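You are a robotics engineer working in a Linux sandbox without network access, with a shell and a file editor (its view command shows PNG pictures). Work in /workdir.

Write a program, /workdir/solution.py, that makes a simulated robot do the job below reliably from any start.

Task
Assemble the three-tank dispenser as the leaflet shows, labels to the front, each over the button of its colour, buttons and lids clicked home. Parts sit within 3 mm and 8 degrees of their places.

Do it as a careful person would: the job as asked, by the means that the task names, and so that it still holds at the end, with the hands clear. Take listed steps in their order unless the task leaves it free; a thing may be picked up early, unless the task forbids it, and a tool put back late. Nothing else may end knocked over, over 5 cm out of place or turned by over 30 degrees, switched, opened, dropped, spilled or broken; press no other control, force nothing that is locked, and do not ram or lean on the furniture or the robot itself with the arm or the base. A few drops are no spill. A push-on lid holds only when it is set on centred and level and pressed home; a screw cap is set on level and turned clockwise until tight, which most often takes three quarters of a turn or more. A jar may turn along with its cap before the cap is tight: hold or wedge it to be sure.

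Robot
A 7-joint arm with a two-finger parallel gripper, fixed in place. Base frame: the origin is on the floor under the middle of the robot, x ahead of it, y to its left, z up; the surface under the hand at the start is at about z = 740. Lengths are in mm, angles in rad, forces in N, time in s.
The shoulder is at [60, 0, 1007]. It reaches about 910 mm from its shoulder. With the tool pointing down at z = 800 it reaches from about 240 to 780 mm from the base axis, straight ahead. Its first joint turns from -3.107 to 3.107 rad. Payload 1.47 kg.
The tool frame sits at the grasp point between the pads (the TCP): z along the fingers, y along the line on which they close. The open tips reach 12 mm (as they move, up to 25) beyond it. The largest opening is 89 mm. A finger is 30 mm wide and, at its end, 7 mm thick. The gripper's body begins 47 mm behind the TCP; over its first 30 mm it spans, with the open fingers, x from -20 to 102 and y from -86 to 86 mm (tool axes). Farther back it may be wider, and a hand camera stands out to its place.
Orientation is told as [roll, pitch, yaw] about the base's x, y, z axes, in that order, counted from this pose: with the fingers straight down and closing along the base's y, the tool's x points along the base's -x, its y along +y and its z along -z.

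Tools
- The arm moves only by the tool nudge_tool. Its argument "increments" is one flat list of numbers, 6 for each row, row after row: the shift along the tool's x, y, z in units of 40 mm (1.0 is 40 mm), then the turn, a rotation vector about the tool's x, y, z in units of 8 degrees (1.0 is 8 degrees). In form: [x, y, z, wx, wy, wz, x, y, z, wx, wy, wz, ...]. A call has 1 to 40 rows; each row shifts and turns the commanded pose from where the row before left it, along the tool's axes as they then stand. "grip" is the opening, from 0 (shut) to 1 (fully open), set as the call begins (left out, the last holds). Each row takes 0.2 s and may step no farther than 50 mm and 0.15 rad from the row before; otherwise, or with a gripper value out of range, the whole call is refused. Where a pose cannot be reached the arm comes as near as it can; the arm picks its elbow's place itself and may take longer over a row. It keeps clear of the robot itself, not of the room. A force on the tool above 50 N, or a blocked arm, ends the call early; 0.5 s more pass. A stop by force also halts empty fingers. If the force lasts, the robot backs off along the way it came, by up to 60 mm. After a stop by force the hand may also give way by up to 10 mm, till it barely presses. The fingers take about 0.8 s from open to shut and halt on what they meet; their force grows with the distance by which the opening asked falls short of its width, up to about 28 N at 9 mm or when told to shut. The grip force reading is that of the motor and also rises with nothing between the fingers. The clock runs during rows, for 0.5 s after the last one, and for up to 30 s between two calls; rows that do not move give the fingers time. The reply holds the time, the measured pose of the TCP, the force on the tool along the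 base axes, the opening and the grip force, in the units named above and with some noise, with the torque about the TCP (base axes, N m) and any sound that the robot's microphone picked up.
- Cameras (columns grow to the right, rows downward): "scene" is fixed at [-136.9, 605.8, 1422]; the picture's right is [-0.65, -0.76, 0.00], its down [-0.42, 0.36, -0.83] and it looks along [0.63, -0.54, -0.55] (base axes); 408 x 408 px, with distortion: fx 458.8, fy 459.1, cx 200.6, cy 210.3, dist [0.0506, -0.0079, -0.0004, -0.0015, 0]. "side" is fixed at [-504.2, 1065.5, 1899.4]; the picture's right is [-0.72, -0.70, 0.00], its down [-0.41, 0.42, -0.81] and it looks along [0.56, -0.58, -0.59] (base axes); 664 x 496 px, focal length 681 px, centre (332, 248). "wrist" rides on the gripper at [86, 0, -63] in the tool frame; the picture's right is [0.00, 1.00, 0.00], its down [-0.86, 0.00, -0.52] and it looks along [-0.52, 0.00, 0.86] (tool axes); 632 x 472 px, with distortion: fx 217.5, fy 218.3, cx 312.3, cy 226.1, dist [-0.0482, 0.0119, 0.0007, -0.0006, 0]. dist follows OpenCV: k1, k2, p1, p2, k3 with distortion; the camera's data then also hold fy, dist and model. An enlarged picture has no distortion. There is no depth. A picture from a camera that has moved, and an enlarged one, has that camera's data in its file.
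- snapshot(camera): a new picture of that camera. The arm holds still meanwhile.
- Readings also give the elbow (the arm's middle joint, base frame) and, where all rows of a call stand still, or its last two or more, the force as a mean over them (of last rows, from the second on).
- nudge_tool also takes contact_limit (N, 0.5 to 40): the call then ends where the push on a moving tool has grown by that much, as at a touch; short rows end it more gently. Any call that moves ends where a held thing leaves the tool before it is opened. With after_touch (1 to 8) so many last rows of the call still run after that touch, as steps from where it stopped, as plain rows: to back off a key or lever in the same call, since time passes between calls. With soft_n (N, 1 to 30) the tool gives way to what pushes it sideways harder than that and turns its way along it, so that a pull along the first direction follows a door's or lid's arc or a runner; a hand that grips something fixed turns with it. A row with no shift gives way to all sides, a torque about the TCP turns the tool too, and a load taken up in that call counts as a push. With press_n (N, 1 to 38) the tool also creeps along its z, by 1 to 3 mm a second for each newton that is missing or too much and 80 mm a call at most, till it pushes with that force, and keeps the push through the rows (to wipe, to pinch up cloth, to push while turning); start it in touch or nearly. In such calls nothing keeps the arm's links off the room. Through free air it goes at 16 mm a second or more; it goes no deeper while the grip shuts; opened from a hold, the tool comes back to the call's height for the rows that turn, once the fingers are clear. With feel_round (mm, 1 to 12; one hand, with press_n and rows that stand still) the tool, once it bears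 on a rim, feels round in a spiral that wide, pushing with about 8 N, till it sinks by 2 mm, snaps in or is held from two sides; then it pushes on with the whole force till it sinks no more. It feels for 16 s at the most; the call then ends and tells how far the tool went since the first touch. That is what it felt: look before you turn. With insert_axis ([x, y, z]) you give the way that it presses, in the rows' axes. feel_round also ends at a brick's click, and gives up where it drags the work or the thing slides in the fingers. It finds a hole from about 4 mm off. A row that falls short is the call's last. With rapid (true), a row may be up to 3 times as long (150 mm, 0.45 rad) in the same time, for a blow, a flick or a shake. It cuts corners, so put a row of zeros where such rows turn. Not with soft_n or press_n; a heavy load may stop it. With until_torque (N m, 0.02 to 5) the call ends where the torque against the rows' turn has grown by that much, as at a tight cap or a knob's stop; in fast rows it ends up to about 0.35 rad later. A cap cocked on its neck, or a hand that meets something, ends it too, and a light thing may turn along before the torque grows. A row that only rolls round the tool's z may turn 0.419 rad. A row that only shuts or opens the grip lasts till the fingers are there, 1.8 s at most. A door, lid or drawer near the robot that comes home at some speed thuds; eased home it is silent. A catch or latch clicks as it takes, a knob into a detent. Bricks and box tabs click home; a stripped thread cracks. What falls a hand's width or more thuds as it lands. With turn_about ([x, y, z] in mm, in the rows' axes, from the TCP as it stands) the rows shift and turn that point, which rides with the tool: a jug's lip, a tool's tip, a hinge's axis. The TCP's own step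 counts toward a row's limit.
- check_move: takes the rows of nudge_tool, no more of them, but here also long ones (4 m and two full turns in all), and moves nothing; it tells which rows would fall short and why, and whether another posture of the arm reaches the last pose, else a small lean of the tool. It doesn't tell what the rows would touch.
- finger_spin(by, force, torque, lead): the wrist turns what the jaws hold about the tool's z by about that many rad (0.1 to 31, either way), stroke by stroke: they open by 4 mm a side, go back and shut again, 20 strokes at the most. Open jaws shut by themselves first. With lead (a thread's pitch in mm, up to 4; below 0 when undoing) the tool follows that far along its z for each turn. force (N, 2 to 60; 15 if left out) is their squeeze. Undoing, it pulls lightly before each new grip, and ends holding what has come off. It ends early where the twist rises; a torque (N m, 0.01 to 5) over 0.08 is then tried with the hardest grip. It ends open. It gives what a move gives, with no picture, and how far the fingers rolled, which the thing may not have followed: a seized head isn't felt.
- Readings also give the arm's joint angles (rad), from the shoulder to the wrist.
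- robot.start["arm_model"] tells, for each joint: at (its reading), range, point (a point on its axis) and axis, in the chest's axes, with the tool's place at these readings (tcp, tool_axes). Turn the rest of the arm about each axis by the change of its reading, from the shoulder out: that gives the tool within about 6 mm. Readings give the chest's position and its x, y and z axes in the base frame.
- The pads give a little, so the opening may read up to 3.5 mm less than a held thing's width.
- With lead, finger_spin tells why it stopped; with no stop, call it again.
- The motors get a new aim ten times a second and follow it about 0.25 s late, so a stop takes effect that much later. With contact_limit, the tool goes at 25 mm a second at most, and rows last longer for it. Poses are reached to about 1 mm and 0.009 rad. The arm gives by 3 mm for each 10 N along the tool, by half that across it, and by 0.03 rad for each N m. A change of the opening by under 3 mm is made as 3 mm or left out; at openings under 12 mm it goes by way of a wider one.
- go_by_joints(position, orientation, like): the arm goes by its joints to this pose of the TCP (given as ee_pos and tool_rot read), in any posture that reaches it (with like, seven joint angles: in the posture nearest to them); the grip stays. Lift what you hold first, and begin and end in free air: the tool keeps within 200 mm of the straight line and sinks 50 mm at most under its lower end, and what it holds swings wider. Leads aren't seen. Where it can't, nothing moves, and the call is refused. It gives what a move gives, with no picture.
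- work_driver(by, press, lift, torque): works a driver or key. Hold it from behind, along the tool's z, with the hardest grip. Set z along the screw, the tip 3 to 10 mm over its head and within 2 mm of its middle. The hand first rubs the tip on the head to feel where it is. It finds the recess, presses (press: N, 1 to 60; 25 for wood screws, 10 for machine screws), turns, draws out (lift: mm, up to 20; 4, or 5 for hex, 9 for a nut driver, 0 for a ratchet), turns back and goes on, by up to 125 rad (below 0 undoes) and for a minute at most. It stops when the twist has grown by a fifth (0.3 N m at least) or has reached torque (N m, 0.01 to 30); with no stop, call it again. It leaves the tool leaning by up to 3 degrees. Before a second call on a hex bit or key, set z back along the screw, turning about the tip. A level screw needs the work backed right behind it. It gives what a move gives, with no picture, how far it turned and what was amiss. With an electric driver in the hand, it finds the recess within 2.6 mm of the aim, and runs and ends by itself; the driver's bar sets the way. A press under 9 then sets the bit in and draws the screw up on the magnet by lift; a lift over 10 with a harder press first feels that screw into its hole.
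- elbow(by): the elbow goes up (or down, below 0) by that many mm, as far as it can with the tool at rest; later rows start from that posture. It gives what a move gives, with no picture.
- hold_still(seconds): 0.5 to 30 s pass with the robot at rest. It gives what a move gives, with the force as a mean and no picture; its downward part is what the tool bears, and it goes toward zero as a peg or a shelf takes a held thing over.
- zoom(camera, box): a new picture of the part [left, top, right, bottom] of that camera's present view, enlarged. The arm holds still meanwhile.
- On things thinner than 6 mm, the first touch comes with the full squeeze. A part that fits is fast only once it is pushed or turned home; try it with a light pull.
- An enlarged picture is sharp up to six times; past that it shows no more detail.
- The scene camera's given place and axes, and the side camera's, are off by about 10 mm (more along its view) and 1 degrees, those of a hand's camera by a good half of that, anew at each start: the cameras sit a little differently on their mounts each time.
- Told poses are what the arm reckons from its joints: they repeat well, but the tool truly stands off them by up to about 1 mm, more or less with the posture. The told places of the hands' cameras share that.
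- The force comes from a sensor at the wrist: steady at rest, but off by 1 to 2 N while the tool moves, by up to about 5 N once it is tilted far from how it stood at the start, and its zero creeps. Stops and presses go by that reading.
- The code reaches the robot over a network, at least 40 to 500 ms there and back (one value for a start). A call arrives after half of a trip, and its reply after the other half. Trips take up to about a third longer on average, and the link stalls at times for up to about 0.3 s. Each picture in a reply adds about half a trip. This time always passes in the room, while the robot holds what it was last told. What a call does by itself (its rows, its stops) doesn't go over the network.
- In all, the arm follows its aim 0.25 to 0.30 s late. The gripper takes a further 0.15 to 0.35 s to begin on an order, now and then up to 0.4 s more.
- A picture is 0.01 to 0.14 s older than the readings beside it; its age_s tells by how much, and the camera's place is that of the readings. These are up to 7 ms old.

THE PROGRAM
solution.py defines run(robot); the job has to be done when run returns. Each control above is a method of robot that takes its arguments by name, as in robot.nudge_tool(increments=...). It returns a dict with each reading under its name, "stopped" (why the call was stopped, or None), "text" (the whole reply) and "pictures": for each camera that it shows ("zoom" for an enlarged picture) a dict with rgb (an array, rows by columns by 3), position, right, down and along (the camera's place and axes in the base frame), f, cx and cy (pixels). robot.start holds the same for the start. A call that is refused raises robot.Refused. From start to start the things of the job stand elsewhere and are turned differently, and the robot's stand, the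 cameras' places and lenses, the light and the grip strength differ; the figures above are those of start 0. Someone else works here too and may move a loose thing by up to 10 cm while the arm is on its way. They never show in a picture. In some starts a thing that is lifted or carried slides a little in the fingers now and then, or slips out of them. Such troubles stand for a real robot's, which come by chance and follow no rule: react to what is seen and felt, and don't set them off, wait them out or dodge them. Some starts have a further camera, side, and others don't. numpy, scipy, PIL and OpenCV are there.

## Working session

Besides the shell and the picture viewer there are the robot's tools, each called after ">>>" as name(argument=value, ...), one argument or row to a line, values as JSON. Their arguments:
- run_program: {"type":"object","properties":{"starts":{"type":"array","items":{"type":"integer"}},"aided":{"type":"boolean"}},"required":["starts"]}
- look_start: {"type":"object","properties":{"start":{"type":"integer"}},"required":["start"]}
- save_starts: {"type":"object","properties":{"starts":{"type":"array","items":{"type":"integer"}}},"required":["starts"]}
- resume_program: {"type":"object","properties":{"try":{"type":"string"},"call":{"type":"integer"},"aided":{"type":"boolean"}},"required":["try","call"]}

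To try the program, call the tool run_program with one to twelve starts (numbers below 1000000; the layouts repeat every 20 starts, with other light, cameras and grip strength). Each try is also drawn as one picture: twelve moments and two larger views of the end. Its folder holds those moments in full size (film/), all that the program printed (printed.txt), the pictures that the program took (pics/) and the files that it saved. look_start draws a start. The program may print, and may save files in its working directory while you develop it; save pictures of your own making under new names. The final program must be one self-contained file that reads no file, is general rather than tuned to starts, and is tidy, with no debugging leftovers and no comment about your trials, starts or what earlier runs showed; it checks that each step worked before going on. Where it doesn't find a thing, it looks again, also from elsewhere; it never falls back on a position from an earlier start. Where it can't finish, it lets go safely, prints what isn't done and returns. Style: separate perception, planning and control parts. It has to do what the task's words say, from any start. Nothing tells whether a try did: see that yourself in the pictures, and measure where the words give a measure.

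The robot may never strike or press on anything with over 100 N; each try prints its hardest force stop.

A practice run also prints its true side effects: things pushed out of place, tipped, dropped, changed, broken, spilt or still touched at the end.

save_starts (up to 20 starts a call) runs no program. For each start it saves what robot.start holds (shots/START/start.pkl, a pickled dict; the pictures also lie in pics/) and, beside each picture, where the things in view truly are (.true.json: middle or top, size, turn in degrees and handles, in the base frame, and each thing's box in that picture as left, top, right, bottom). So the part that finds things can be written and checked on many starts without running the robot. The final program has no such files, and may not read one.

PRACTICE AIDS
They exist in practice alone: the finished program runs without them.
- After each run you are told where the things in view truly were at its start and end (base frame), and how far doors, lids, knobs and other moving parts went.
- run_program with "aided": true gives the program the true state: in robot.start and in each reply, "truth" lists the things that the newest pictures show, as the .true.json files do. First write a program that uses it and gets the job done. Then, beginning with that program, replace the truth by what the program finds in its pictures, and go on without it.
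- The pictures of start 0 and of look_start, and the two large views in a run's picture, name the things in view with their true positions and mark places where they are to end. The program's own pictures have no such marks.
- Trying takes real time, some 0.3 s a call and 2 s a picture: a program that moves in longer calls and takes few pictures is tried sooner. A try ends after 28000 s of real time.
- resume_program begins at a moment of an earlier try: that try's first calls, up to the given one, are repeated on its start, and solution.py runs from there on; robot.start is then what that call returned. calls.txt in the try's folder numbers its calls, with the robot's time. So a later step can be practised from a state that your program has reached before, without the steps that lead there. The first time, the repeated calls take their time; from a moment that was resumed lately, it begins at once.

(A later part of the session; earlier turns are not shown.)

```bash
cd /workdir && cat src/50_planning.py
```

```text
# ======================================================================================
# Planning: postures, clearances, grasps and routes
# ======================================================================================

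class Kinematics:
    """The arm's model, for telling what it reaches and which way round the hand has to turn."""

    def __init__(self, start):
        model, chest = start["arm_model"], shift(*start["chest position"])
        chest[:3, :3] = np.array(start["chest axes"]).T
        self.zero, self.limits = np.array(model["at"]), np.array(model["range"]).T
        self.points = apply(chest, model["point"])
        self.axes = np.array(model["axis"]) @ chest[:3, :3].T
        self.axes /= np.linalg.norm(self.axes, axis=1, keepdims=True)
        self.tool = chest @ shift(*model["tcp"])
        self.tool[:3, :3] = Rotation.from_matrix(
            chest[:3, :3] @ np.array(model["tool_axes"]).T).as_matrix()
        self.shoulder = self.points[0]

    def forward(self, angles):
        """Tool poses, joint points and joint axes for rows of joint angles."""
        count = len(angles)
        vectors = (angles - self.zero)[..., None] * self.axes
        turns = Rotation.from_rotvec(vectors.reshape(-1, 3)).as_matrix().reshape(count, 7, 3, 3)
        chain, step = np.tile(np.eye(4), (2, count, 1, 1))
        points, axes = np.empty((2, count, 7, 3))
        for joint, (point, axis) in enumerate(zip(self.points, self.axes)):
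            points[:, joint] = chain[:, :3, :3] @ point + chain[:, :3, 3]
            axes[:, joint] = chain[:, :3, :3] @ axis
            step[:, :3, :3], step[:, :3, 3] = turns[:, joint], point - turns[:, joint] @ point
            chain = chain @ step
        return chain @ self.tool, points, axes

    def solve(self, poses, seeds, rounds=24):
        """Joint angles from these seeds for these poses, and how awkward each is (inf: no reach)."""
        poses, angles = np.array(poses), np.array(seeds, float)
        low, high = self.limits
        for firmness in np.geomspace(30, 3e4, rounds):
            tools, points, axes = self.forward(angles)
            twisted = poses[:, :3, :3] @ tools[:, :3, :3].transpose(0, 2, 1)
            error = np.c_[(poses - tools)[:, :3, 3] / 300, Rotation.from_matrix(twisted).as_rotvec()]
            slopes = np.dstack([np.cross(axes, tools[:, None, :3, 3] - points) / 300, axes])
            strain = angles.clip(low + 0.45, high - 0.45) - angles
            matrix = firmness * slopes @ slopes.transpose(0, 2, 1)
            matrix += np.eye(7) * (0.5 + ELBOW_PULL + 12 * (strain != 0))[:, None]
            vector = firmness * slopes @ error[..., None]
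            vector += (12 * strain - ELBOW_PULL * angles)[..., None]
            step = np.linalg.solve(matrix, vector)[..., 0]
            angles += step / np.maximum(np.abs(step).max(1, keepdims=True) / 0.35, 1)
        strain = np.abs(angles.clip(low + 0.45, high - 0.45) - angles)
        reached = (np.linalg.norm(error, axis=1) < 4e-3) & (strain.max(1) < 0.3) & (angles[:, 5] > -0.7)
        return angles, np.where(reached, 3 * strain.sum(1) + 0.5 * np.abs(angles[:, 4]), np.inf)

    def bearing(self, points):
        return np.arctan2(points[..., 1] - self.shoulder[1], points[..., 0] - self.shoulder[0])

    def roll(self, poses, near=0.0):
        """About the last joint's angle with the elbow upright, wound as near as can be to a given one."""
        yaw = np.arctan2(-poses[..., 0, 1], poses[..., 1, 1])
        return near + wrap(self.bearing(poses[..., :3, 3]) - yaw + np.pi - near)

    def postures(self, poses):
        """For each pose two elbow-up postures, with the last joint wound either way, and their costs."""
        poses = np.array(poses)
        bearing, roll = self.bearing(poses[:, :3, 3]), self.roll(poses)
        seeds = np.tile([0, 0, 0, 1.3, 0, 1.3, 0], (2, len(poses), 1))
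        seeds[..., 6] = roll, roll - 2 * np.pi * np.sign(roll)
        swivel = 2 * (seeds[..., 6] - seeds[..., 6].clip(-2.6, 2.6)).clip(-0.5, 0.5)
        seeds[..., 0], seeds[..., 2], seeds[..., 4] = bearing - swivel, swivel, 0.6 * swivel
        angles, cost = self.solve(np.concatenate([poses, poses]), seeds.reshape(-1, 7))
        return angles.reshape(2, -1, 7), cost.reshape(2, -1)

    def costs(self, poses):
        """How awkward each pose is at best; inf where it is out of reach."""
        return self.postures(poses)[1].min(0)

    def plain_postures(self, bearing, now):
        """Postures with the upper arm and the tool upright, high over the table."""
        return [np.array([bearing + aside, 0, 0, bend, 0, np.pi - bend, np.clip(now[6], -1.6, 1.6)])
                for bend in (1.85, 1.5) for aside in (0.35, 0.6, 0.0, 0.85)]


ELBOW_PULL = np.array([0, 0, 0.25, 0, 1.0, 0, 0])


@functools.lru_cache(maxsize=None)
def skin(piece, spacing=7.0):
    """Points spread over a solid piece's surface."""
    points = [piece.points]
    for corners in piece.points[ConvexHull(piece.points).simplices]:
        count = int(np.linalg.norm(corners - np.roll(corners, 1, 0), axis=1).max() / spacing) + 1
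        parts = [(i, j, count - i - j) for i in range(count + 1) for j in range(count + 1 - i)]
        points.append(np.array(parts) @ corners / count)
    points = np.concatenate(points)
    points = points[np.unique((points / spacing * 1.5).round(), axis=0, return_index=True)[1]]
    return points + piece.radius * np.sign(points - piece.points.mean(0))


def shape_points(shape):
    return np.concatenate([skin(piece) for piece in shape if piece.solid])


def hand_points(gap, held=None):
    """Points on the hand and on what it holds (a shape and its pose), in the tool's axes."""
    points = [skin(piece, 12.0 if piece in HAND_BODY else 6.0) for piece in hand_shape(gap)]
    return np.concatenate(points + ([apply(held[1], shape_points(held[0]))] if held else []))


class Obstacles:
    """Placed shapes, ready for distance checks."""

    def __init__(self, placed):
        self.pieces = []
        for shape, pose in placed:
            for piece in shape:
                if piece.solid:
                    corners = apply(pose, piece.points)
                    self.pieces.append((piece.planes @ inverse(pose), corners.min(0) - piece.radius,
                                        corners.max(0) + piece.radius))

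    def clearance(self, points, least=30.0):
        """The least distance of the points from the shapes, up to a limit."""
        low, high = points.min(0), points.max(0)
        for planes, near, far in self.pieces:
            if least > 0 and (near - least < high).all() and (far + least > low).all():
                close = points[((points > near - least) & (points < far + least)).all(1)]
                if len(close):
                    least = min(least, (close @ planes[:, :3].T + planes[:, 3]).max(1).min())
        return least

    def along(self, poses, points, least=30.0, step=20.0):
        """The same for points that are carried along straight lines through the poses."""
        least = self.clearance(apply(poses[-1], points), least)
        for a, b in zip(poses, poses[1:]):
            for part in np.linspace(0, 1, int(apart(a, b) / step) + 1, endpoint=False):
                least = self.clearance(apply(between(a, b, part), points), least)
        return least


class Relief:
    """The height of the highest thing over each cell of the table and of the room round it."""

    CELL, CORNER, SIZE = 4.0, np.array([-500.0, -1200.0]), (425, 600)

    def __init__(self, placed, floor):
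        self.heights = np.full(self.SIZE, floor, np.float32)
        for planes, near, far in Obstacles(placed).pieces:
            low, high = (self.cell_of(corner).clip(0, self.SIZE) for corner in (near, far + self.CELL))
            cells = np.stack(np.meshgrid(*map(np.arange, low, high), indexing="ij"), -1)
            rooms = -((cells + 0.5) * self.CELL + self.CORNER) @ planes[:, :2].T - planes[:, 3]
            steep = np.where(planes[:, 2] < 0, -1, 1) * np.maximum(np.abs(planes[:, 2]), 1e-6)
            tops, bottoms = (rooms / steep)[..., steep > 0].min(-1), (rooms / steep)[..., steep < 0].max(-1)
            patch = self.heights[low[0]:high[0], low[1]:high[1]]
            patch[:] = np.maximum(patch, np.where(tops >= bottoms, tops, floor))

    def cell_of(self, points):
        return ((points[..., :2] - self.CORNER) / self.CELL).astype(int)

    def widened(self, margin):
        relief, size = copy.copy(self), 2 * round(margin / self.CELL) + 1
        relief.heights = cv2.dilate(self.heights, cv2.getStructuringElement(cv2.MORPH_ELLIPSE, (size, size)))
        return relief

    def lift(self, clouds):
        """How far each cloud of points has to be raised to lie on top of everything."""
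        cells = self.cell_of(clouds).clip(0, np.array(self.SIZE) - 1)
        return (self.heights[cells[..., 0], cells[..., 1]] - clouds[..., 2]).max(-1)


class Course:
    """The hand's way between two poses by two corners: x, y and the part of the turn done there."""

    PARTS = np.linspace(0, 1, 97)

    def __init__(self, kinematics, scene, start, goal, rolls, points, load):
        self.kinematics, self.table, self.rolls, self.load = kinematics, scene.table, rolls, load
        self.start, self.goal = start, goal
        self.swing = np.diff(kinematics.bearing(np.array([start, goal])[:, :3, 3]))[0] - (rolls[1] - rolls[0])
        self.tip = untwist(inverse(start) @ turn(z=-self.swing) @ goal)[3:]
        self.sweep = 110 * np.hypot(self.swing, np.linalg.norm(self.tip))
        self.turns = np.array([self.turned(part)[:3, :3] for part in self.PARTS])
        keep = np.unique(np.concatenate([underside(points @ self.turns[k].T) for k in (0, 48, -1)]))
        self.bodies = (points[keep] @ self.turns.transpose(0, 2, 1)).astype(np.float32)
        relief = Relief(scene.fixtures() + [thing.placed for thing in scene.loose], scene.table.height)
        self.tight, self.wide = relief.widened(4), relief.widened(14 if load is not None else 24)
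        self.least = self.table.height + (FREE_AIR if load is None else 0) - self.bodies[..., 2].min(1)

    def turned(self, part):
        return turn(z=part * self.swing) @ shift(*-self.start[:3, 3]) @ self.start @ turn(*part * self.tip)

    def track(self, corners):
        """Rows of x, y, z and the part of the turn along a way, and what that way costs."""
        corners = np.vstack([[*self.start[:2, 3], 0], corners, [*self.goal[:2, 3], 1]])
        marks = np.r_[0, np.cumsum(np.linalg.norm(np.diff(corners, axis=0) * (1, 1, self.sweep), axis=1))]
        along = np.linspace(0, marks[-1], int(marks[-1] / 10) + 2)
        x, y, part = (np.interp(along, marks, column) for column in corners.T)
        which = (part * (len(self.PARTS) - 1)).round().astype(int)
        clouds = self.bodies[which] + np.c_[x, y, 0 * x][:, None].astype(np.float32)
        tight, wide = self.tight.lift(clouds), self.wide.lift(clouds)
        near_end = np.minimum(along, along[-1] - along) < 28
        end = np.where(along < 28, 0, -1)
        level = np.array([self.start[2, 3], self.goal[2, 3]])[end]
        tight = np.where(near_end & (tight[end] > level + 400), level, tight)   # it starts or ends by a wall
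        narrow = wide > tight + 130
        z = np.where(narrow | near_end, tight, wide)
        z = np.maximum(z + (CARRY_GAP if self.load is not None else 25), self.least[which])
        z[[0, -1]] = np.maximum(z[[0, -1]], (self.start[2, 3], self.goal[2, 3]))
        z = (z - (2.0 if self.load is not None else 0.8) * np.abs(along - along[:, None])).max(1)
        rows = np.c_[x, y, z, part]
        rows = np.vstack([[*self.start[:3, 3], 0], rows, [*self.goal[:3, 3], 1]])
        steps = np.linalg.norm(np.diff(rows, axis=0) * (1, 1, 1, self.sweep), axis=1)
        price = 1 + self.risk(rows, self.turns[np.r_[0, which, -1]]) + 25 * np.r_[0, narrow, 0]
        return rows, steps @ (price[1:] + price[:-1]) / 2

    def risk(self, rows, turns):
        """What speaks against each place: the arm's limits, and how far a load would fall."""
        kinematics, places = self.kinematics, rows[:, :3]
        wrist = places - 270 * turns[:, :, 2] - kinematics.shoulder
        bearing = kinematics.bearing(places)
        roll = self.rolls[0] + bearing - bearing[0] - rows[:, 3] * self.swing
        risk = 0
        for value, limit in ((np.linalg.norm(wrist, axis=1), 660), (100 * np.abs(roll), 300),
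                             (-np.linalg.norm(wrist[:, :2], axis=1), -300),
                             (-np.linalg.norm((places - kinematics.shoulder)[:, :2], axis=1), -300)):
            risk = risk + (value - max(limit, value[0], value[-1])).clip(0)
        if self.load is not None:
            middle = places + turns @ self.load.mean(0)
            fall = places[:, 2] + (turns[:, 2] @ self.load.T).min(1) - self.table.height
            risk += fall.clip(0) / 25 + (50 + fall.clip(0, 80) - self.table.inside(middle)).clip(0) / 15
        return risk

    def best(self):
        """The poses of the cheapest way that a search finds."""
        ends = np.array([[*self.start[:2, 3], 0], [*self.goal[:2, 3], 1]])
        corners = np.linspace(*ends, 4)[1:3]
        rows, cost = self.track(corners)
        direct = apart(self.start, self.goal) + self.sweep
        chance = np.random.default_rng(0)
        for spread in np.geomspace(1, 0.06, 400) if self.load is not None or cost > 1.3 * direct + 300 else ():
            trial = corners + chance.normal(size=(2, 3)) * (160, 160, 0.6) * spread * (chance.random((2, 1)) < 0.75)
            trial[:, 2] = np.sort(trial[:, 2].clip(0, 1))
            other, price = self.track(trial)
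            if price < cost - 1:
                corners, rows, cost = trial, other, price
        marks = np.r_[0, np.cumsum(np.linalg.norm(np.diff(rows, axis=0) * (1, 1, 1, self.sweep), axis=1) + 1e-6)]
        pace = np.maximum(np.diff(marks) / (15 if self.load is not None else 32), np.diff(rows[:, 3]) * self.sweep / 14)
        times = np.r_[0, np.cumsum(pace)]
        moments = np.unique(np.concatenate([np.linspace(times[a], times[b], int(times[b] - times[a]) + 2)
                                            for a, b in ((0, 1), (1, -2), (-2, -1))]))[1:]
        return [shift(*row[:3]) @ self.turned(row[3])
                for row in np.transpose([np.interp(moments, times, column) for column in rows.T])]


def underside(points, cell=8.0):
    """The numbers of the lowest point over each cell."""
    order = np.argsort(points[:, 2])
    return order[np.unique((points[order, :2] / cell).round(), axis=0, return_index=True)[1]]


def with_leeway(pose):
    """A pose, and the small turns about it that corrections may call for."""
    return [pose, pose @ turn(z=deg(3)), pose @ turn(z=deg(-3))]


def viewpoint(target, distance, yaw, tilt):
    """The hand's pose from which the camera looks at the target from this far."""
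    pose = hand_pose((0, 0, 0), yaw, tilt)
    return shift(*(target - apply(pose @ CAMERA_IN_TOOL, (0, 0, distance)))) @ pose
< truncated lines 269-281 >
...:
    """How a kind of part is held and put in. Places are in the part's or the housing's axes."""
    width: float     # between the pads
    tips: float      # height of the lowest finger corner over the part's base
    middle: tuple    # x and z of the point at which the pads bear
    yaws: tuple      # the hand's possible turns about the part, in degrees
    seat: tuple      # x and z of the part's place in the housing
    entry: tuple     # x and z from the seat: two free stops on the way in
    rim: float       # how far before the seat a part that misses is stopped
    press: tuple     # the opening, and x and z of the finger tips, for pressing it home
    across: tuple    # the width, and x and z of the pads, for taking it when it has fallen over
    clicks: bool = False

    @property
    def way(self):
        """The direction in which the part goes home at last."""
        return np.array([1.0, 0.0, 0.0]) if self.entry[-1][0] else -UP


ANY_YAW = tuple(range(-165, 181, 15))
HANDLING = {
    "tray": Handling(width=14, tips=3, middle=(-65, 13), yaws=(0, 180), seat=(-19.6, PLATE_TOP),
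                     entry=((-100, 13), (-5, 12)), rim=7, press=(0, -90, 8), across=()),
    "button": Handling(width=26, tips=3, middle=(-7, 13), yaws=(0, 180), seat=(-46, 71),
                       entry=((-24, 0), (-17, 0)), rim=12, press=(0, -25, 4), across=(26, 0, 13), clicks=True),
    "valve": Handling(width=12, tips=43, middle=(0, 51), yaws=ANY_YAW, seat=(0, 68),
                      entry=((0, 45), (0, 35)), rim=30, press=(0, 0, 60), across=(36, 0, 36)),
    "ring": Handling(width=32, tips=1, middle=(0, 4), yaws=ANY_YAW, seat=(0, 110),
                     entry=((0, 33), (0, 23)), rim=18, press=(17, 0, 8), across=(32, 0, 4)),
    "tank": Handling(width=50, tips=65, middle=(0, 77), yaws=(0, 90, -90, 180), seat=(0, 118),
                     entry=((0, 25), (0, 15)), rim=10, press=(43, 0, 90), across=(50, 0, 65)),
    "lid": Handling(width=17.5, tips=12, middle=(0, 19), yaws=ANY_YAW, seat=(0, 201),
                    entry=((0, 22), (0, 12)), rim=7, press=(0, 0, 25), across=(51, 0, 9), clicks=True)}
BUTTON_LENGTHWISE = replace(HANDLING["button"], width=32, middle=(6, 13), yaws=(90, -90))
TILTS = (0, -8, 8, -16, 16, -24, -30)
FREE_AIR, CARRY_GAP = 115.0, 18.0


def seat_of(kind, bay, housing):
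    x, z = HANDLING[kind].seat
    return housing @ shift(x, BAY_Y[bay], z)


def way_in(kind, seat):
    return [seat @ shift(x, 0, z) for x, z in HANDLING[kind].entry] + [seat]


def hand_at(how, yaw, tilt, aside):
    """The hand's pose in a part's axes; aside is how far the pads' middle is off the part's."""
    x, z = how.middle
    pose = hand_pose((x, 0, z), yaw, tilt) @ shift(aside)
    sink = (pose[2, 3] - how.tips - 15 * abs(np.sin(tilt))) / np.cos(tilt)
    return pose @ shift(z=sink - finger_reach(how.width))


def hand_on(kind, yaw, tilt):
    """The usual hand on a part. A tilted hand takes a low part with its lower corner."""
    return hand_at(HANDLING[kind], yaw, tilt, np.clip(tilt / deg(16), -1, 1) * 6 * (kind in ("ring", "lid")))


def headroom(hand, width):
    """How far the hand stays over the plane z = 0. Its body counts as lower than it is."""
    points = hand_points(width + 14)
    return (apply(hand, points)[:, 2] - 9 * (points[:, 2] < -25)).min()


@functools.lru_cache(maxsize=None)
def hands_across(kind, tilt):
    """The hand's poses, in a fallen part's axes, that take it across its y axis; the most upright first."""
    (width, x, z), rest, hands = HANDLING[kind].across, resting(kind, tilt), []
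    own = apply(rest, shape_points(SHAPES[kind]))
    for slant, yaw in itertools.product(sorted(range(-48, 69, 6), key=abs), (0, np.pi)):
        hand = hand_pose(apply(rest, (x, 0, z)), yaw, deg(slant))
        inside = apply(inverse(hand), own)
        inside = inside[(np.abs(inside[:, 0]) < 17) & (np.abs(inside[:, 1]) > 10)]
        hand = hand @ shift(z=min(10, 35 + inside[:, 2].min()) - finger_reach(width))
        lift = max(2 - headroom(hand, width), 0)
        if lift < 10:
            hands.append(inverse(rest) @ shift(z=lift) @ hand)
    return hands


def righted(tilt):
    """The tilt at which a fallen part is set down next: a quarter turn is as much as the hand can do."""
    return int(np.sign(tilt) * max(abs(tilt) - 90, 0))


def righting_hands(kind, tilt):
    """Those hands across a fallen part that can bring it lowest over the table once it is turned."""
    hands, rest = hands_across(kind, tilt), resting(kind, righted(tilt))
    rooms = [min(headroom(rest @ hand, HANDLING[kind].across[0]), 0) for hand in hands]
    return [hand for hand, room in zip(hands, rooms) if room > max(rooms) - 3.5]


def next_hand(kind, tilt):
    """The hand's pose with which a part that rests at this tilt is best taken up again."""
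    if tilt and tilt in RESTS[kind]:
        return righting_hands(kind, tilt)[0]
    return inverse(resting(kind, tilt)) @ hand_on(kind, 0, 0)


@dataclass
class Grasp:
    thing: Thing
    part: np.ndarray    # the thing's pose, turned within its symmetry to face the hand
    hand: np.ndarray    # the hand's pose in these axes
    width: float
    cost: float
    gap: float = 0.0
    in_way: list = field(default_factory=list)

    @property
    def pose(self):
        return self.part @ self.hand


def grasps_on(thing, hands=hands_across):
    """All the ways to take a thing."""
    kind, how, period = thing.kind, HANDLING[thing.kind], deg(RESTS[thing.kind][thing.tilt])
    if thing.tilt:
        parts = [thing.ground @ turn(z=spin) @ resting(kind, thing.tilt) for spin in np.arange(0, 6.2, period)]
        return [Grasp(thing, part, hand, how.across[0], 2 * lean(part @ hand @ FINGERS_DOWN))
                for part in parts for hand in hands(kind, thing.tilt)]
    grasps = []
    for yaw, tilt in itertools.product(deg(how.yaws), deg(TILTS)):
        aside = yaw if kind == "tank" else wrap(yaw, period) if period else 0.0
        cost = abs(tilt) * (3 + (tilt > 0)) + 0.7 * min(abs(aside), 1.5)
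        grasps.append(Grasp(thing, thing.pose @ turn(z=yaw - aside), hand_on(kind, aside, tilt), how.width, cost))
    return grasps


def tight_grasps(thing):
    """More ways to take an upright thing in a tight spot. They serve only to move it from there."""
    if thing.tilt:
        return []
    kind, grasps = thing.kind, []
    top = corners_of(SHAPES[kind])[:, 2].max()
    for how in [HANDLING[kind]] + [BUTTON_LENGTHWISE] * (kind == "button"):
        yaws = range(0, 360, 5) if how.yaws is ANY_YAW else how.yaws
        for yaw, tilt, aside in itertools.product(deg(yaws), deg(range(-36, 21, 4)), (-8, 0, 8)):
            if top - how.tips - (15 - aside * np.sign(tilt)) * np.tan(abs(tilt)) > 1.7:
                cost = 3 * abs(tilt) + abs(aside) / 10
                grasps.append(Grasp(thing, thing.pose, hand_at(how, yaw, tilt, aside), how.width, cost))
    return grasps


class Planner:
    def __init__(self, kinematics, scene):
        self.kinematics, self.scene = kinematics, scene
        self.tried = []   # the hand's poses at earlier grasps, which are not taken again so readily

    def room_at(self, pose, gap):
        """How far the hand keeps from everything at this pose, up to a limit."""
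        placed = self.scene.fixtures() + [thing.placed for thing in self.scene.loose]
        return Obstacles(placed).clearance(apply(pose, hand_points(gap)), 40.0)

    def struck(self, poses, points, spare, but=None):
        """The loose things that points come near on their way through these poses."""
        return [thing for thing in self.scene.loose if thing is not but
                and Obstacles([thing.placed]).along(poses, points, spare) < spare]

    def can_insert(self, kind, hand, seat):
        poses = [pose @ hand for pose in way_in(kind, seat)]
        poses.insert(0, shift(z=50) @ poses[0])
        points = hand_points(HANDLING[kind].width + 9)
        if kind == "button" and apply(hand, points)[:, 2].min() > 9:
            return False   # the pads have to bear on it in line with its stem
        return (np.isfinite(self.kinematics.costs(poses)).all()
                and Obstacles(self.scene.fixtures()).along(poses, points, 5.0) > 0.5)

    def choose(self, options, suits=lambda grasp: True):
        """The best of some grasps on one thing, with its opening and the loose things in its way."""
        if not options:
            return None
        thing, poses = options[0].thing, np.array([option.pose for option in options])
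        costs = np.maximum(self.kinematics.costs(poses), self.kinematics.costs(shift(z=FREE_AIR) @ poses))
        for option, pose, cost in zip(options, poses, costs):
            option.cost += 0.5 * cost + 3 * sum(
                apart(pose, other) < 25 and np.linalg.norm(untwist(inverse(other) @ pose)[3:]) < deg(25)
                for other in self.tried)
        fixed = Obstacles(self.scene.fixtures())
        loose = Obstacles([other.placed for other in self.scene.loose if other is not thing])
        best = None
        for option in sorted(options, key=lambda option: option.cost):
            if option.cost >= (best.cost if best else np.inf):
                break
            path = [shift(z=FREE_AIR) @ option.pose, shift(z=4) @ option.pose]
            for spare, extra in ((14, 0.0), (8, 0.6)):
                points = hand_points(option.width + spare)
                room = fixed.along(path, points, 16.0)
                if room < 3.5:
                    continue
                near = loose.along(path, points, room)
                in_way = self.struck(path, points, 3.5, thing) if near < 3.5 else []
                cost = option.cost + extra + (16 - max(near, 3.5)) ** 2 / 80 + 4 * len(in_way)
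                if cost < (best.cost if best else np.inf) and suits(option):
                    best = replace(option, cost=cost, gap=option.width + spare, in_way=in_way)
                if near >= 16:
                    break
        return best

    def grasp_for_seat(self, thing, seat):
        """The best grasp from which an upright part can be put in its seat."""
        kind, roll = thing.kind, self.kinematics.roll
        options = [replace(option, cost=option.cost + 0.125 * abs(roll(option.pose) - roll(seat @ option.hand)))
                   for option in grasps_on(thing) if kind == "tank" or option.hand[1, 1] > 0]
        grasp = self.choose(options, lambda option: self.can_insert(kind, option.hand, seat))
        if grasp:
            points = hand_points(HANDLING[kind].width + 9, (SHAPES[kind], inverse(grasp.hand)))
            poses = [pose @ grasp.hand for pose in way_in(kind, seat)]
            grasp.in_way += self.struck([shift(z=FREE_AIR) @ poses[0], *poses], points, 7.0, thing)
            grasp.in_way += self.contents(thing)
        return grasp

    def contents(self, thing):
        """What has fallen into a tray."""
        if thing.kind != "tray":
            return []
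        return self.struck([thing.pose @ shift(z=5)], skin(SHAPES["tray"][0]), 0.1, thing)

    def grasp_for_righting(self, thing):
        """The best free grasp with which a fallen part can be turned toward upright and set down."""
        grasp = self.choose(grasps_on(thing, righting_hands))
        if grasp and not grasp.in_way and next(self.free_spots(thing, grasp.hand, righted(thing.tilt)), None):
            return grasp
        return None

    def grasp_for_clearing(self, things):
        """A free grasp on one of these things, or else on something that hinders taking them."""
        queue = list(things)
        for options in (grasps_on, tight_grasps):
            for thing in queue:
                grasp = self.choose(options(thing))
                if grasp and not grasp.in_way:
                    return grasp
                queue += [other for other in (grasp.in_way if grasp else ()) if other not in queue]
        return None

    def free_spots(self, thing, hand, tilt, keep_free=()):
        """Yields the thing at places where this hand can set it down at a tilt, to be taken up again."""
        scene, rest = self.scene, resting(thing.kind, tilt)
        placed = scene.fixtures() + [other.placed for other in scene.loose if other is not thing]
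        size = 60.0 if thing.kind == "tray" else 35.0
        spots = scene.table.grid(15.0).reshape(-1, 3)
        reach = np.linalg.norm((spots - self.kinematics.shoulder)[:, :2], axis=1)
        spots = spots[(reach > 340) & (reach < 660) & (scene.table.inside(spots) > size)]
        room = np.min([depth_in(other, apply(inverse(pose), spots + z * UP))
                       for other, pose in [*placed, *keep_free] for z in (4, 36)], 0)
        cost = np.linalg.norm(spots - thing.pose[:3, 3], axis=1) / 12 - room.clip(None, size + 45)
        cost -= scene.table.inside(spots).clip(None, 90) / 2
        obstacles, reserved = Obstacles(placed), Obstacles(keep_free)
        own = apply(rest, shape_points(SHAPES[thing.kind]))
        how, hands = HANDLING[thing.kind], [rest @ hand, rest @ next_hand(thing.kind, tilt)]
        fingers = hand_points(max(how.width + 30, how.across[0] + 14 if thing.tilt else 0))
        bodies = [own, *(apply(pose, fingers) for pose in hands)]
        yaws = [0, 35, -35, 70, -70] + [105, -105, 140, -140, 180] * bool(thing.tilt)
        cost[room < size] = np.inf
        for _ in range(120):
            if np.isinf(cost.min(initial=np.inf)):
                return
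            spot = spots[cost.argmin()]
            cost[np.linalg.norm(spots - spot, axis=1) < 25] = np.inf
            for yaw in deg(yaws):
                ground = shift(*spot) @ turn(z=heading(scene.table.axes) + yaw)
                path = [shift(z=FREE_AIR) @ ground, ground]
                if (scene.table.inside(apply(ground, own)).min() > 12
                        and reserved.clearance(apply(ground, own), 10.0) >= 10
                        and all(obstacles.along(path, points, 12.0) >= 12 for points in bodies)
                        and self.kinematics.costs([stop @ pose for stop in path for pose in hands]).max() < 1.6):
                    yield replace(thing, pose=ground @ rest, tilt=tilt)
                    break

    def courses(self, start, goal, now, points, load=None):
        """Yields poses that lead the hand from start to goal, for each way to wind the last joint.

        An empty hand stays above everything loose. A load (its points in the tool's axes) is
        carried no higher than the things in its way ask for.
        """
        postures, costs = (values[:, 0] for values in self.kinematics.postures([goal]))
        for index in np.argsort(costs + 0.25 * np.abs(postures - now).max(1)):
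            if np.isfinite(costs[index]):
                rolls = self.kinematics.roll(start, now[6]), self.kinematics.roll(goal, postures[index, 6])
                yield Course(self.kinematics, self.scene, start, goal, rolls, points, load).best()
```

```bash
cd /workdir && cat src/60_control.py src/65_worker.py
```

```text
# ======================================================================================
# Control: the arm and its camera
# ======================================================================================

class Trouble(Exception):
    """A step did not go as planned."""


class NoWay(Trouble):
    """The arm can't get to a pose."""


class Missing(Trouble):
    """A part is nowhere to be found."""


class Arm:
    """Moves the hand, and keeps track of the pose that it was last told to take."""

    def __init__(self, robot):
        self.robot, self.clicks, self.squeezing = robot, 0, False
        self._read(robot.start)
        self.aim = self.pose.copy()

    def _read(self, reply):
        self.gap, self.angles = reply["finger_gap"], np.array(reply["joint angles"])
        self.force, self.moment = np.array(reply.get("mean force", reply["force"])), np.array(reply["moment"])
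        self.pose = shift(*reply["ee_pos"])
        self.pose[:3, :3] = Rotation.from_euler("xyz", reply["tool_rot"]).as_matrix()
        self.pose = self.pose @ FINGERS_DOWN
        self.clicks += any(word in str(reply.get("heard", "")) for word in ("snap", "click"))

    def _call(self, control, aim, **arguments):
        """Runs a control that should end at the aim. Gives the reason if it ended early."""
        try:
            reply = getattr(self.robot, control)(**arguments)
        except self.robot.Refused as refusal:
            raise NoWay(str(refusal)) from refusal
        self._read(reply)
        short = "out of reach" in reply["text"]
        self.aim = self.pose.copy() if reply["stopped"] or short else aim.copy()
        if short:
            raise NoWay("the arm fell short of its aim")
        return reply["stopped"]

    def _rows(self, poses):
        steps = [untwist(inverse(a) @ b) for a, b in zip([self.aim, *poses], poses)]
        return (np.array(steps) / np.repeat([40.0, deg(8)], 3)).ravel().tolist()

    def _nudge(self, poses, **options):
        for first in range(0, len(poses), 40):
            some = poses[first:first + 40]
            stopped = self._call("nudge_tool", some[-1], increments=self._rows(some), **options)
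            if stopped:
                return stopped
        return None

    def _line(self, target, step):
        angle = np.linalg.norm(untwist(inverse(self.aim) @ target)[3:])
        count = int(max(apart(self.aim, target) / step, angle / 0.1)) + 1
        return [between(self.aim, target, (k + 1) / count) for k in range(count)]

    def reaches(self, course, then=()):
        """Tells whether the arm, as it stands, can follow a course and then go to some more poses."""
        some = course[::-(len(course) // (40 - len(then)) + 1)][::-1] + list(then)
        try:
            text = self.robot.check_move(increments=self._rows(some))["text"]
            LOG("  check", text[:300]) if "every row is in reach" not in text else None
            return "every row is in reach" in text
        except self.robot.Refused:
            return False

    def follow(self, poses):
        stopped = self._nudge(poses)
        if stopped:
            raise Trouble(stopped)

    def move(self, target, step=20.0, rest=0):
        """Goes along a straight line, and stands still for some rows."""
        self.follow(self._line(target, step) + [target] * rest)

    def feel(self, target, limit=5.0, step=4.0):
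        """Goes slowly along a straight line. Tells whether it was stopped on the way."""
        return bool(self._nudge(self._line(target, step), contact_limit=limit))

    def approach(self, target):
        """Goes slowly to a pose that should be free."""
        if self.feel(target, 6.0, 8.0):
            raise Trouble("the hand met something on its way")

    def settle(self, target, within=0.5, free=UP):
        """Corrects the aim until the hand is at the target; along one direction less exactly."""
        for _ in range(3):
            error = untwist(inverse(self.pose) @ target)
            off = self.pose[:3, :3] @ error[:3]
            if np.linalg.norm(off - 0.5 * free * (off @ free)) < within and np.linalg.norm(error[3:]) < 0.013:
                break
            self.move(self.aim @ twist(error * (1.0 if np.linalg.norm(off) > 2 else 0.6)))

    def push(self, way, step, unloaded):
        """Pushes on by a step and gives way to side forces. Gives the force against the way."""
        load = self.force - unloaded
        side = load - way * (load @ way)
        self.move(shift(*way * step + (0.2 * side).clip(-1.5, 1.5)) @ self.aim, rest=2)
        return -(self.force - unloaded) @ way

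    def feel_round(self, way):
        """Feels round for the opening with what the hand holds."""
        self._nudge([self.aim] * 2, press_n=10, feel_round=4, insert_axis=(way @ self.aim[:3, :3]).tolist())
        self.aim = self.pose.copy()

    def relax(self, unloaded):
        """Eases off until the hand hardly bears on anything."""
        for _ in range(5):
            load = self.force - unloaded
            if np.linalg.norm(load) < 4:
                break
            self.move(between(self.aim, self.pose, 0.8) if np.linalg.norm(load) > 10
                      else shift(*0.25 * load) @ self.aim, rest=2)

    def grip(self, gap):
        self.squeezing = gap == 0
        self._nudge([self.aim], grip=float(np.clip(gap / FULL_GAP, 0, 1)))

    def weigh(self):
        """The force reading at rest."""
        self._nudge([self.aim] * 2)
        return self.force

    def swing(self, pose, posture):
        """Goes to a pose by the joints."""
        angles = Rotation.from_matrix((pose @ FINGERS_DOWN)[:3, :3]).as_euler("xyz")
        stopped = self._call("go_by_joints", pose, position=pose[:3, 3].tolist(),
                             orientation=angles.tolist(), like=posture.tolist())
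        if stopped:
            raise Trouble(stopped)


class Camera:
    """Takes the wrist camera's pictures."""

    def __init__(self, arm):
        self.arm, self.rig = arm, Rig()
        self.lens = arm.robot.start["pictures"]["wrist"]
        self.size = np.array(self.lens["rgb"].shape[1::-1])

    def view(self, picture):
        return View(picture, self.rig, self.arm.pose, self.arm.gap)

    def whole(self):
        return self.view(self.arm.robot.snapshot(camera="wrist")["pictures"]["wrist"])

    def part(self, middle, times):
        half = self.size / 2 / np.clip(times, 1, 6)
        middle = np.clip(middle, half, self.size - half)
        corners = np.r_[middle - half, middle + half].round().astype(int)
        return self.view(self.arm.robot.zoom(camera="wrist", box=corners.tolist())["pictures"]["zoom"])

    def halves(self):
        """Two enlarged pictures of what the gripper leaves in sight."""
        return [self.part(self.size * (x, 0.37), 2) for x in (0.26, 0.74)]

    def close(self, points, margin=8.0):
        """An enlarged picture that holds these points, with a margin in mm."""
        local = apply(inverse(self.arm.pose @ self.rig.place @ self.rig.mount), points)
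        depth = local[:, 2:].clip(40)
        flat = (local[:, :2] / depth).clip(-1.5, 1.5)
        flat *= 1 + self.lens["dist"][0] * (flat ** 2).sum(1, keepdims=True)
        low, high = (flat - margin / depth).min(0), (flat + margin / depth).max(0)
        middle = (low + high) / 2 * self.lens["f"] + (self.lens["cx"], self.lens["cy"])
        return self.part(middle, (self.size / (high - low) / self.lens["f"]).min())


# ======================================================================================
# Control: getting about and looking round
# ======================================================================================

class Worker:
    """Takes the hand through the room and keeps the scene up to date."""

    def __init__(self, robot):
        self.arm, self.kinematics = Arm(robot), Kinematics(robot.start)
        self.camera = Camera(self.arm)
        groups = [[self.camera.view(picture) if name == "wrist" else View(picture, Rig())]
                  for name, picture in robot.start["pictures"].items()]
        self.scene = Scene(find_table(groups, TABLE_HEIGHT))
        self.planner = Planner(self.kinematics, self.scene)
        self.held = None
        self.bay_hues = None
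        self.stale = False   # whether things may lie otherwise than the scene has them
        self.lost = dict.fromkeys(SHAPES, 0)

    def points(self):
        return hand_points(self.arm.gap, self.held and self.held.placed)

    def rise(self):
        """Lifts the hand straight up, over everything loose."""
        lift = self.scene.table.height + FREE_AIR - apply(self.arm.aim, self.points())[:, 2].min()
        if lift > 5:
            self.arm.move(shift(z=lift) @ self.arm.aim)

    def glide(self, goal, then=()):
        """Goes to a pose, over or round whatever is in the way. Tells whether there was a way.

        The arm arrives in a posture from which it reaches the further poses as well.
        """
        arm = self.arm
        if self.planner.room_at(goal, arm.gap) < 0.5:
            LOG("  NOWAY no room", goal[:3, 3])
            return False
        for course in self.planner.courses(arm.aim, goal, arm.angles, self.points(), self.held and self.held.corners):
            if arm.reaches(course, then):
                arm.follow(course)
                return True
            LOG("  NOWAY", goal[:3, 3])
        return False

    def untangle(self):
        """Brings the arm back to its plain posture, at a place where that hardly moves the hand."""
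        for posture in self.kinematics.plain_postures(heading(self.scene.table.axes), self.arm.angles):
            pose = self.kinematics.forward(posture[None])[0][0]
            if self.planner.room_at(pose, self.arm.gap) >= 40 and self.glide(pose):
                with contextlib.suppress(NoWay):
                    return self.arm.swing(pose, posture)
        return None

    def travel(self, goal, then=()):
        if not self.held and abs(self.arm.angles[2]) > 1.0 and apart(self.arm.pose, goal) > 170:
            self.untangle()
        if self.glide(goal, then):
            return
        if not self.held and np.isfinite(self.kinematics.costs([goal])[0]):
            self.untangle()
            if self.glide(goal, then):
                return
        raise NoWay("there is no clear way")

    def travel_with(self, goal, gap, then):
        """Takes the empty hand to a pose and an opening. On the way it has the narrower one."""
        self.rise()
        if gap < self.arm.gap:
            self.arm.grip(gap)
        self.travel(goal, then)
        if abs(self.arm.angles[0]) > 2.6:   # the shoulder has wound up on the way
            self.untangle()
            self.travel(goal, then)
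        if gap > self.arm.gap + 1:
            self.arm.grip(gap)

    def visit(self, poses):
        """Goes to the first of these poses that can be reached."""
        for pose in poses:
            try:
                if self.planner.room_at(pose, self.arm.gap) > 12:
                    self.travel(pose)
                    return True
            except NoWay:
                continue
        return False

    def overhead(self, x, ys):
        """Pictures from above a row of places on the table, the nearer end first."""
        table, views = self.scene.table, []
        backward = apply(inverse(table.axes), self.arm.pose[:3, 3])[1] > ys.mean()
        for y in ys[::-1] if backward else ys:
            if self.visit(overhead_views(table, self.kinematics.shoulder, x, y)):
                views += self.camera.halves()
        return views

    def front_row(self, attempt):
        table = self.scene.table
        inset, margin = ((140, 190), (60, 120), (220, 260))[attempt % 3]
        return self.overhead(table.low[0] + inset, np.linspace(table.low[1] + margin, table.high[1] - margin, 5))

    def back_row(self, attempt):
        table = self.scene.table
        middle = apply(inverse(table.axes), self.scene.housing[:3, 3])[1] + (0, -60, 60)[attempt % 3]
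        return self.overhead(table.high[0] - 100, middle + np.array([-130, 30, 220]))

    def find_fixtures(self):
        """Finds the table's edges, the housing and the leaflet; gives the views that show them."""
        scene, views = self.scene, []
        for attempt in range(3):
            views += self.front_row(attempt)
            scene.table = find_table([views], scene.table.height)
            survey = Survey(views, scene.table)
            housing, leaflet = survey.find_housing(), survey.find_leaflet()
            if housing is not None and leaflet is not None:
                scene.housing = find_mount(survey.nearest(housing, 3), HOUSING, housing)
                scene.leaflet = scene.housing @ inverse(housing) @ leaflet
                return views
        raise Trouble("the housing and the leaflet were not found")

    def calibrate(self, overhead):
        """Finds the camera's mount and the housing's pose, from several sides."""
        scene = self.scene
        views = Survey(overhead, scene.table).nearest(scene.housing, 3)
        for y, *angles in ((0, 100, 5), (-30, -80, 5), (-40, 0, 5), (50, 0, -12)):
            views += self.look_from(scene.housing @ shift(-10, y, 80), apply(scene.housing, corners_of(HOUSING)),
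                                    [angles], (290, 350, 420))
        fingers = [view.with_hand() for view in overhead[:12]]
        rough = find_mount(views, HOUSING, scene.housing)
        fit = fit_shape(views, HOUSING, rough, (5, 5, 3, 0, 0, 0.03), (3, 2, 2, 1.5, 1),
                        noise=ROUGH_NOISE, finger_views=fingers)
        if fit.match < 0.5:
            raise Trouble("the views of the housing don't agree")
        fit = fit_shape(views, HOUSING, fit.pose, (5, 5, 3, 0, 0, 0.01), (2, 1.5, 1, 1), finger_views=fingers)
        sunk = TABLE_HEIGHT - fit.pose[2, 3]   # within the pictures' error, the told height is the better one
        scene.housing = fit_shape(views, HOUSING, shift(z=sunk * (abs(sunk) < 3)) @ fit.pose, (5, 5, 0, 0, 0, 0.01),
                                  (1.5, 1, 1, 0.7, 0.7, 0.5), finger_views=fingers).pose
        scene.table = find_table([overhead], scene.housing[2, 3])

    def look_from(self, target, points, angles, distances):
        """Yields enlarged pictures of some points from each reachable yaw and tilt (degrees) about a pose."""
        for yaw, tilt in angles:
            if self.visit(viewpoint(target[:3, 3], far, heading(target) + deg(yaw), deg(tilt)) for far in distances):
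                yield self.camera.close(points, 15)

    def search_ledges(self, views, missing):
        """Looks for parts that have fallen on the housing, at a seat or into the tray."""
        scene, housing = self.scene, self.scene.housing
        views = [*views, *self.look_from(housing @ shift(-25, 0, 60), apply(housing, corners_of(HOUSING)),
                                         ((-40, -10), (0, -20), (0, 20), (40, -10)), (300, 350, 420))]
        for kind in filter(missing.get, missing):
            rim = HANDLING[kind].rim
            ledges = [(housing @ shift(-35, 0, PLATE_TOP), (65, 150, 0)), (housing @ shift(z=SHELF_TOP), (22, 120, 0))]
            ledges += [(tray.pose @ shift(z=TRAY_FLOOR), (36, 88, 0)) for tray in scene.loose if tray.kind == "tray"]
            ledges += [(seat_of(kind, bay, housing) @ shift(z=rim / 2), (12, 12, rim / 2 + 1)) for bay in range(3)
                       if (kind, bay) not in scene.fitted and HANDLING[kind].way[2]]
            found = Survey(views, scene.table).search_ledges(kind, missing[kind], ledges, scene.everything())
            LOG("  on ledges", [(t.kind, t.tilt, t.pose[:3, 3].round().tolist(), round(float(t.match), 2)) for t in found])
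            scene.loose += found
        return views

    def study_tank(self, tank, views, fallen):
        """Finds which end of a tank is up and where its label is, if need be from closer by."""
        scene, blockers = self.scene, self.scene.everything(but=tank)
        front = heading(scene.table.axes) - heading(tank.ground)
        yaws = sorted((45, -45, 135, -135), key=lambda yaw: abs(wrap(deg(yaw) - front)))
        closer = self.look_from(tank.ground @ shift(z=40), tank.corners, [(yaw, -12) for yaw in yaws], (240, 300, 380))
        while True:
            tank = right_end_up(views, tank, blockers) if fallen else tank
            tank = tank if tank.tilt else read_label(views, tank, scene.wood, blockers)
            view = next(closer, None) if tank.hue is None and not tank.tilt else None
            if view is None:
                LOG("  tank", tank.tilt, tank.hue)
                return tank
            views = [*views, view]

    def missing(self):
        """How many parts of each kind are neither fitted nor known to lie about."""
        kinds = [thing.kind for thing in [*self.scene.loose, *self.scene.fitted.values()]]
        return {kind: (1 if kind == "tray" else len(BAY_Y)) - kinds.count(kind) for kind in SHAPES}

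    def survey(self, views=()):
        """Finds the loose parts. While any is newly missing it looks again, from other places."""
        scene = self.scene
        for attempt in range(3):
            fallen = not views
            if not views:
                self.rise()
                views = self.front_row(attempt) + self.back_row(attempt)
            survey = Survey(views, scene.table)
            scene.wood, leaflet, scene.loose = survey.wood, survey.find_leaflet(), []
            scene.leaflet = scene.leaflet if leaflet is None else leaflet
            scene.loose = survey.find_parts(self.missing(), scene.everything(), fallen)
            if fallen and any(self.missing().values()):
                views = self.search_ledges(views, self.missing())
            LOG("SURVEY", [(t.kind, t.tilt, *t.pose[:2, 3].round().tolist(), round(float(t.match), 2)) for t in scene.loose])
            if attempt == 2 or all(count <= self.lost[kind] for kind, count in self.missing().items()):
                break
            views = ()
        self.lost, self.stale = self.missing(), False
        for index, thing in enumerate(scene.loose):
            if thing.kind == "tank":
                scene.loose[index] = self.study_tank(thing, views, fallen)

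    def read_leaflet(self, views):
        """Reads which colour belongs in which bay, if need be from closer by."""
        scene = self.scene
        plan = scene.leaflet @ SHEET_PLAN
        corners = apply(plan, [(0, y, z) for y in (-70, 70) for z in (-38, 38)])
        closer = self.look_from(plan, corners, ((0, -25), (25, -25), (-25, -25), (0, -10)), (260, 320, 400))
        for some in itertools.chain([views], ([view] for view in closer)):
            self.bay_hues = read_leaflet(some, scene.leaflet, scene.wood, scene.everything()[1:])
            if self.bay_hues:
                return
        raise Trouble("the leaflet can't be read")

    def get_bearings(self):
        self.arm.grip(FULL_GAP)
        views = self.find_fixtures()
        views += self.back_row(0)
        self.calibrate(views)
        self.survey(views)
        self.read_leaflet(views)
```

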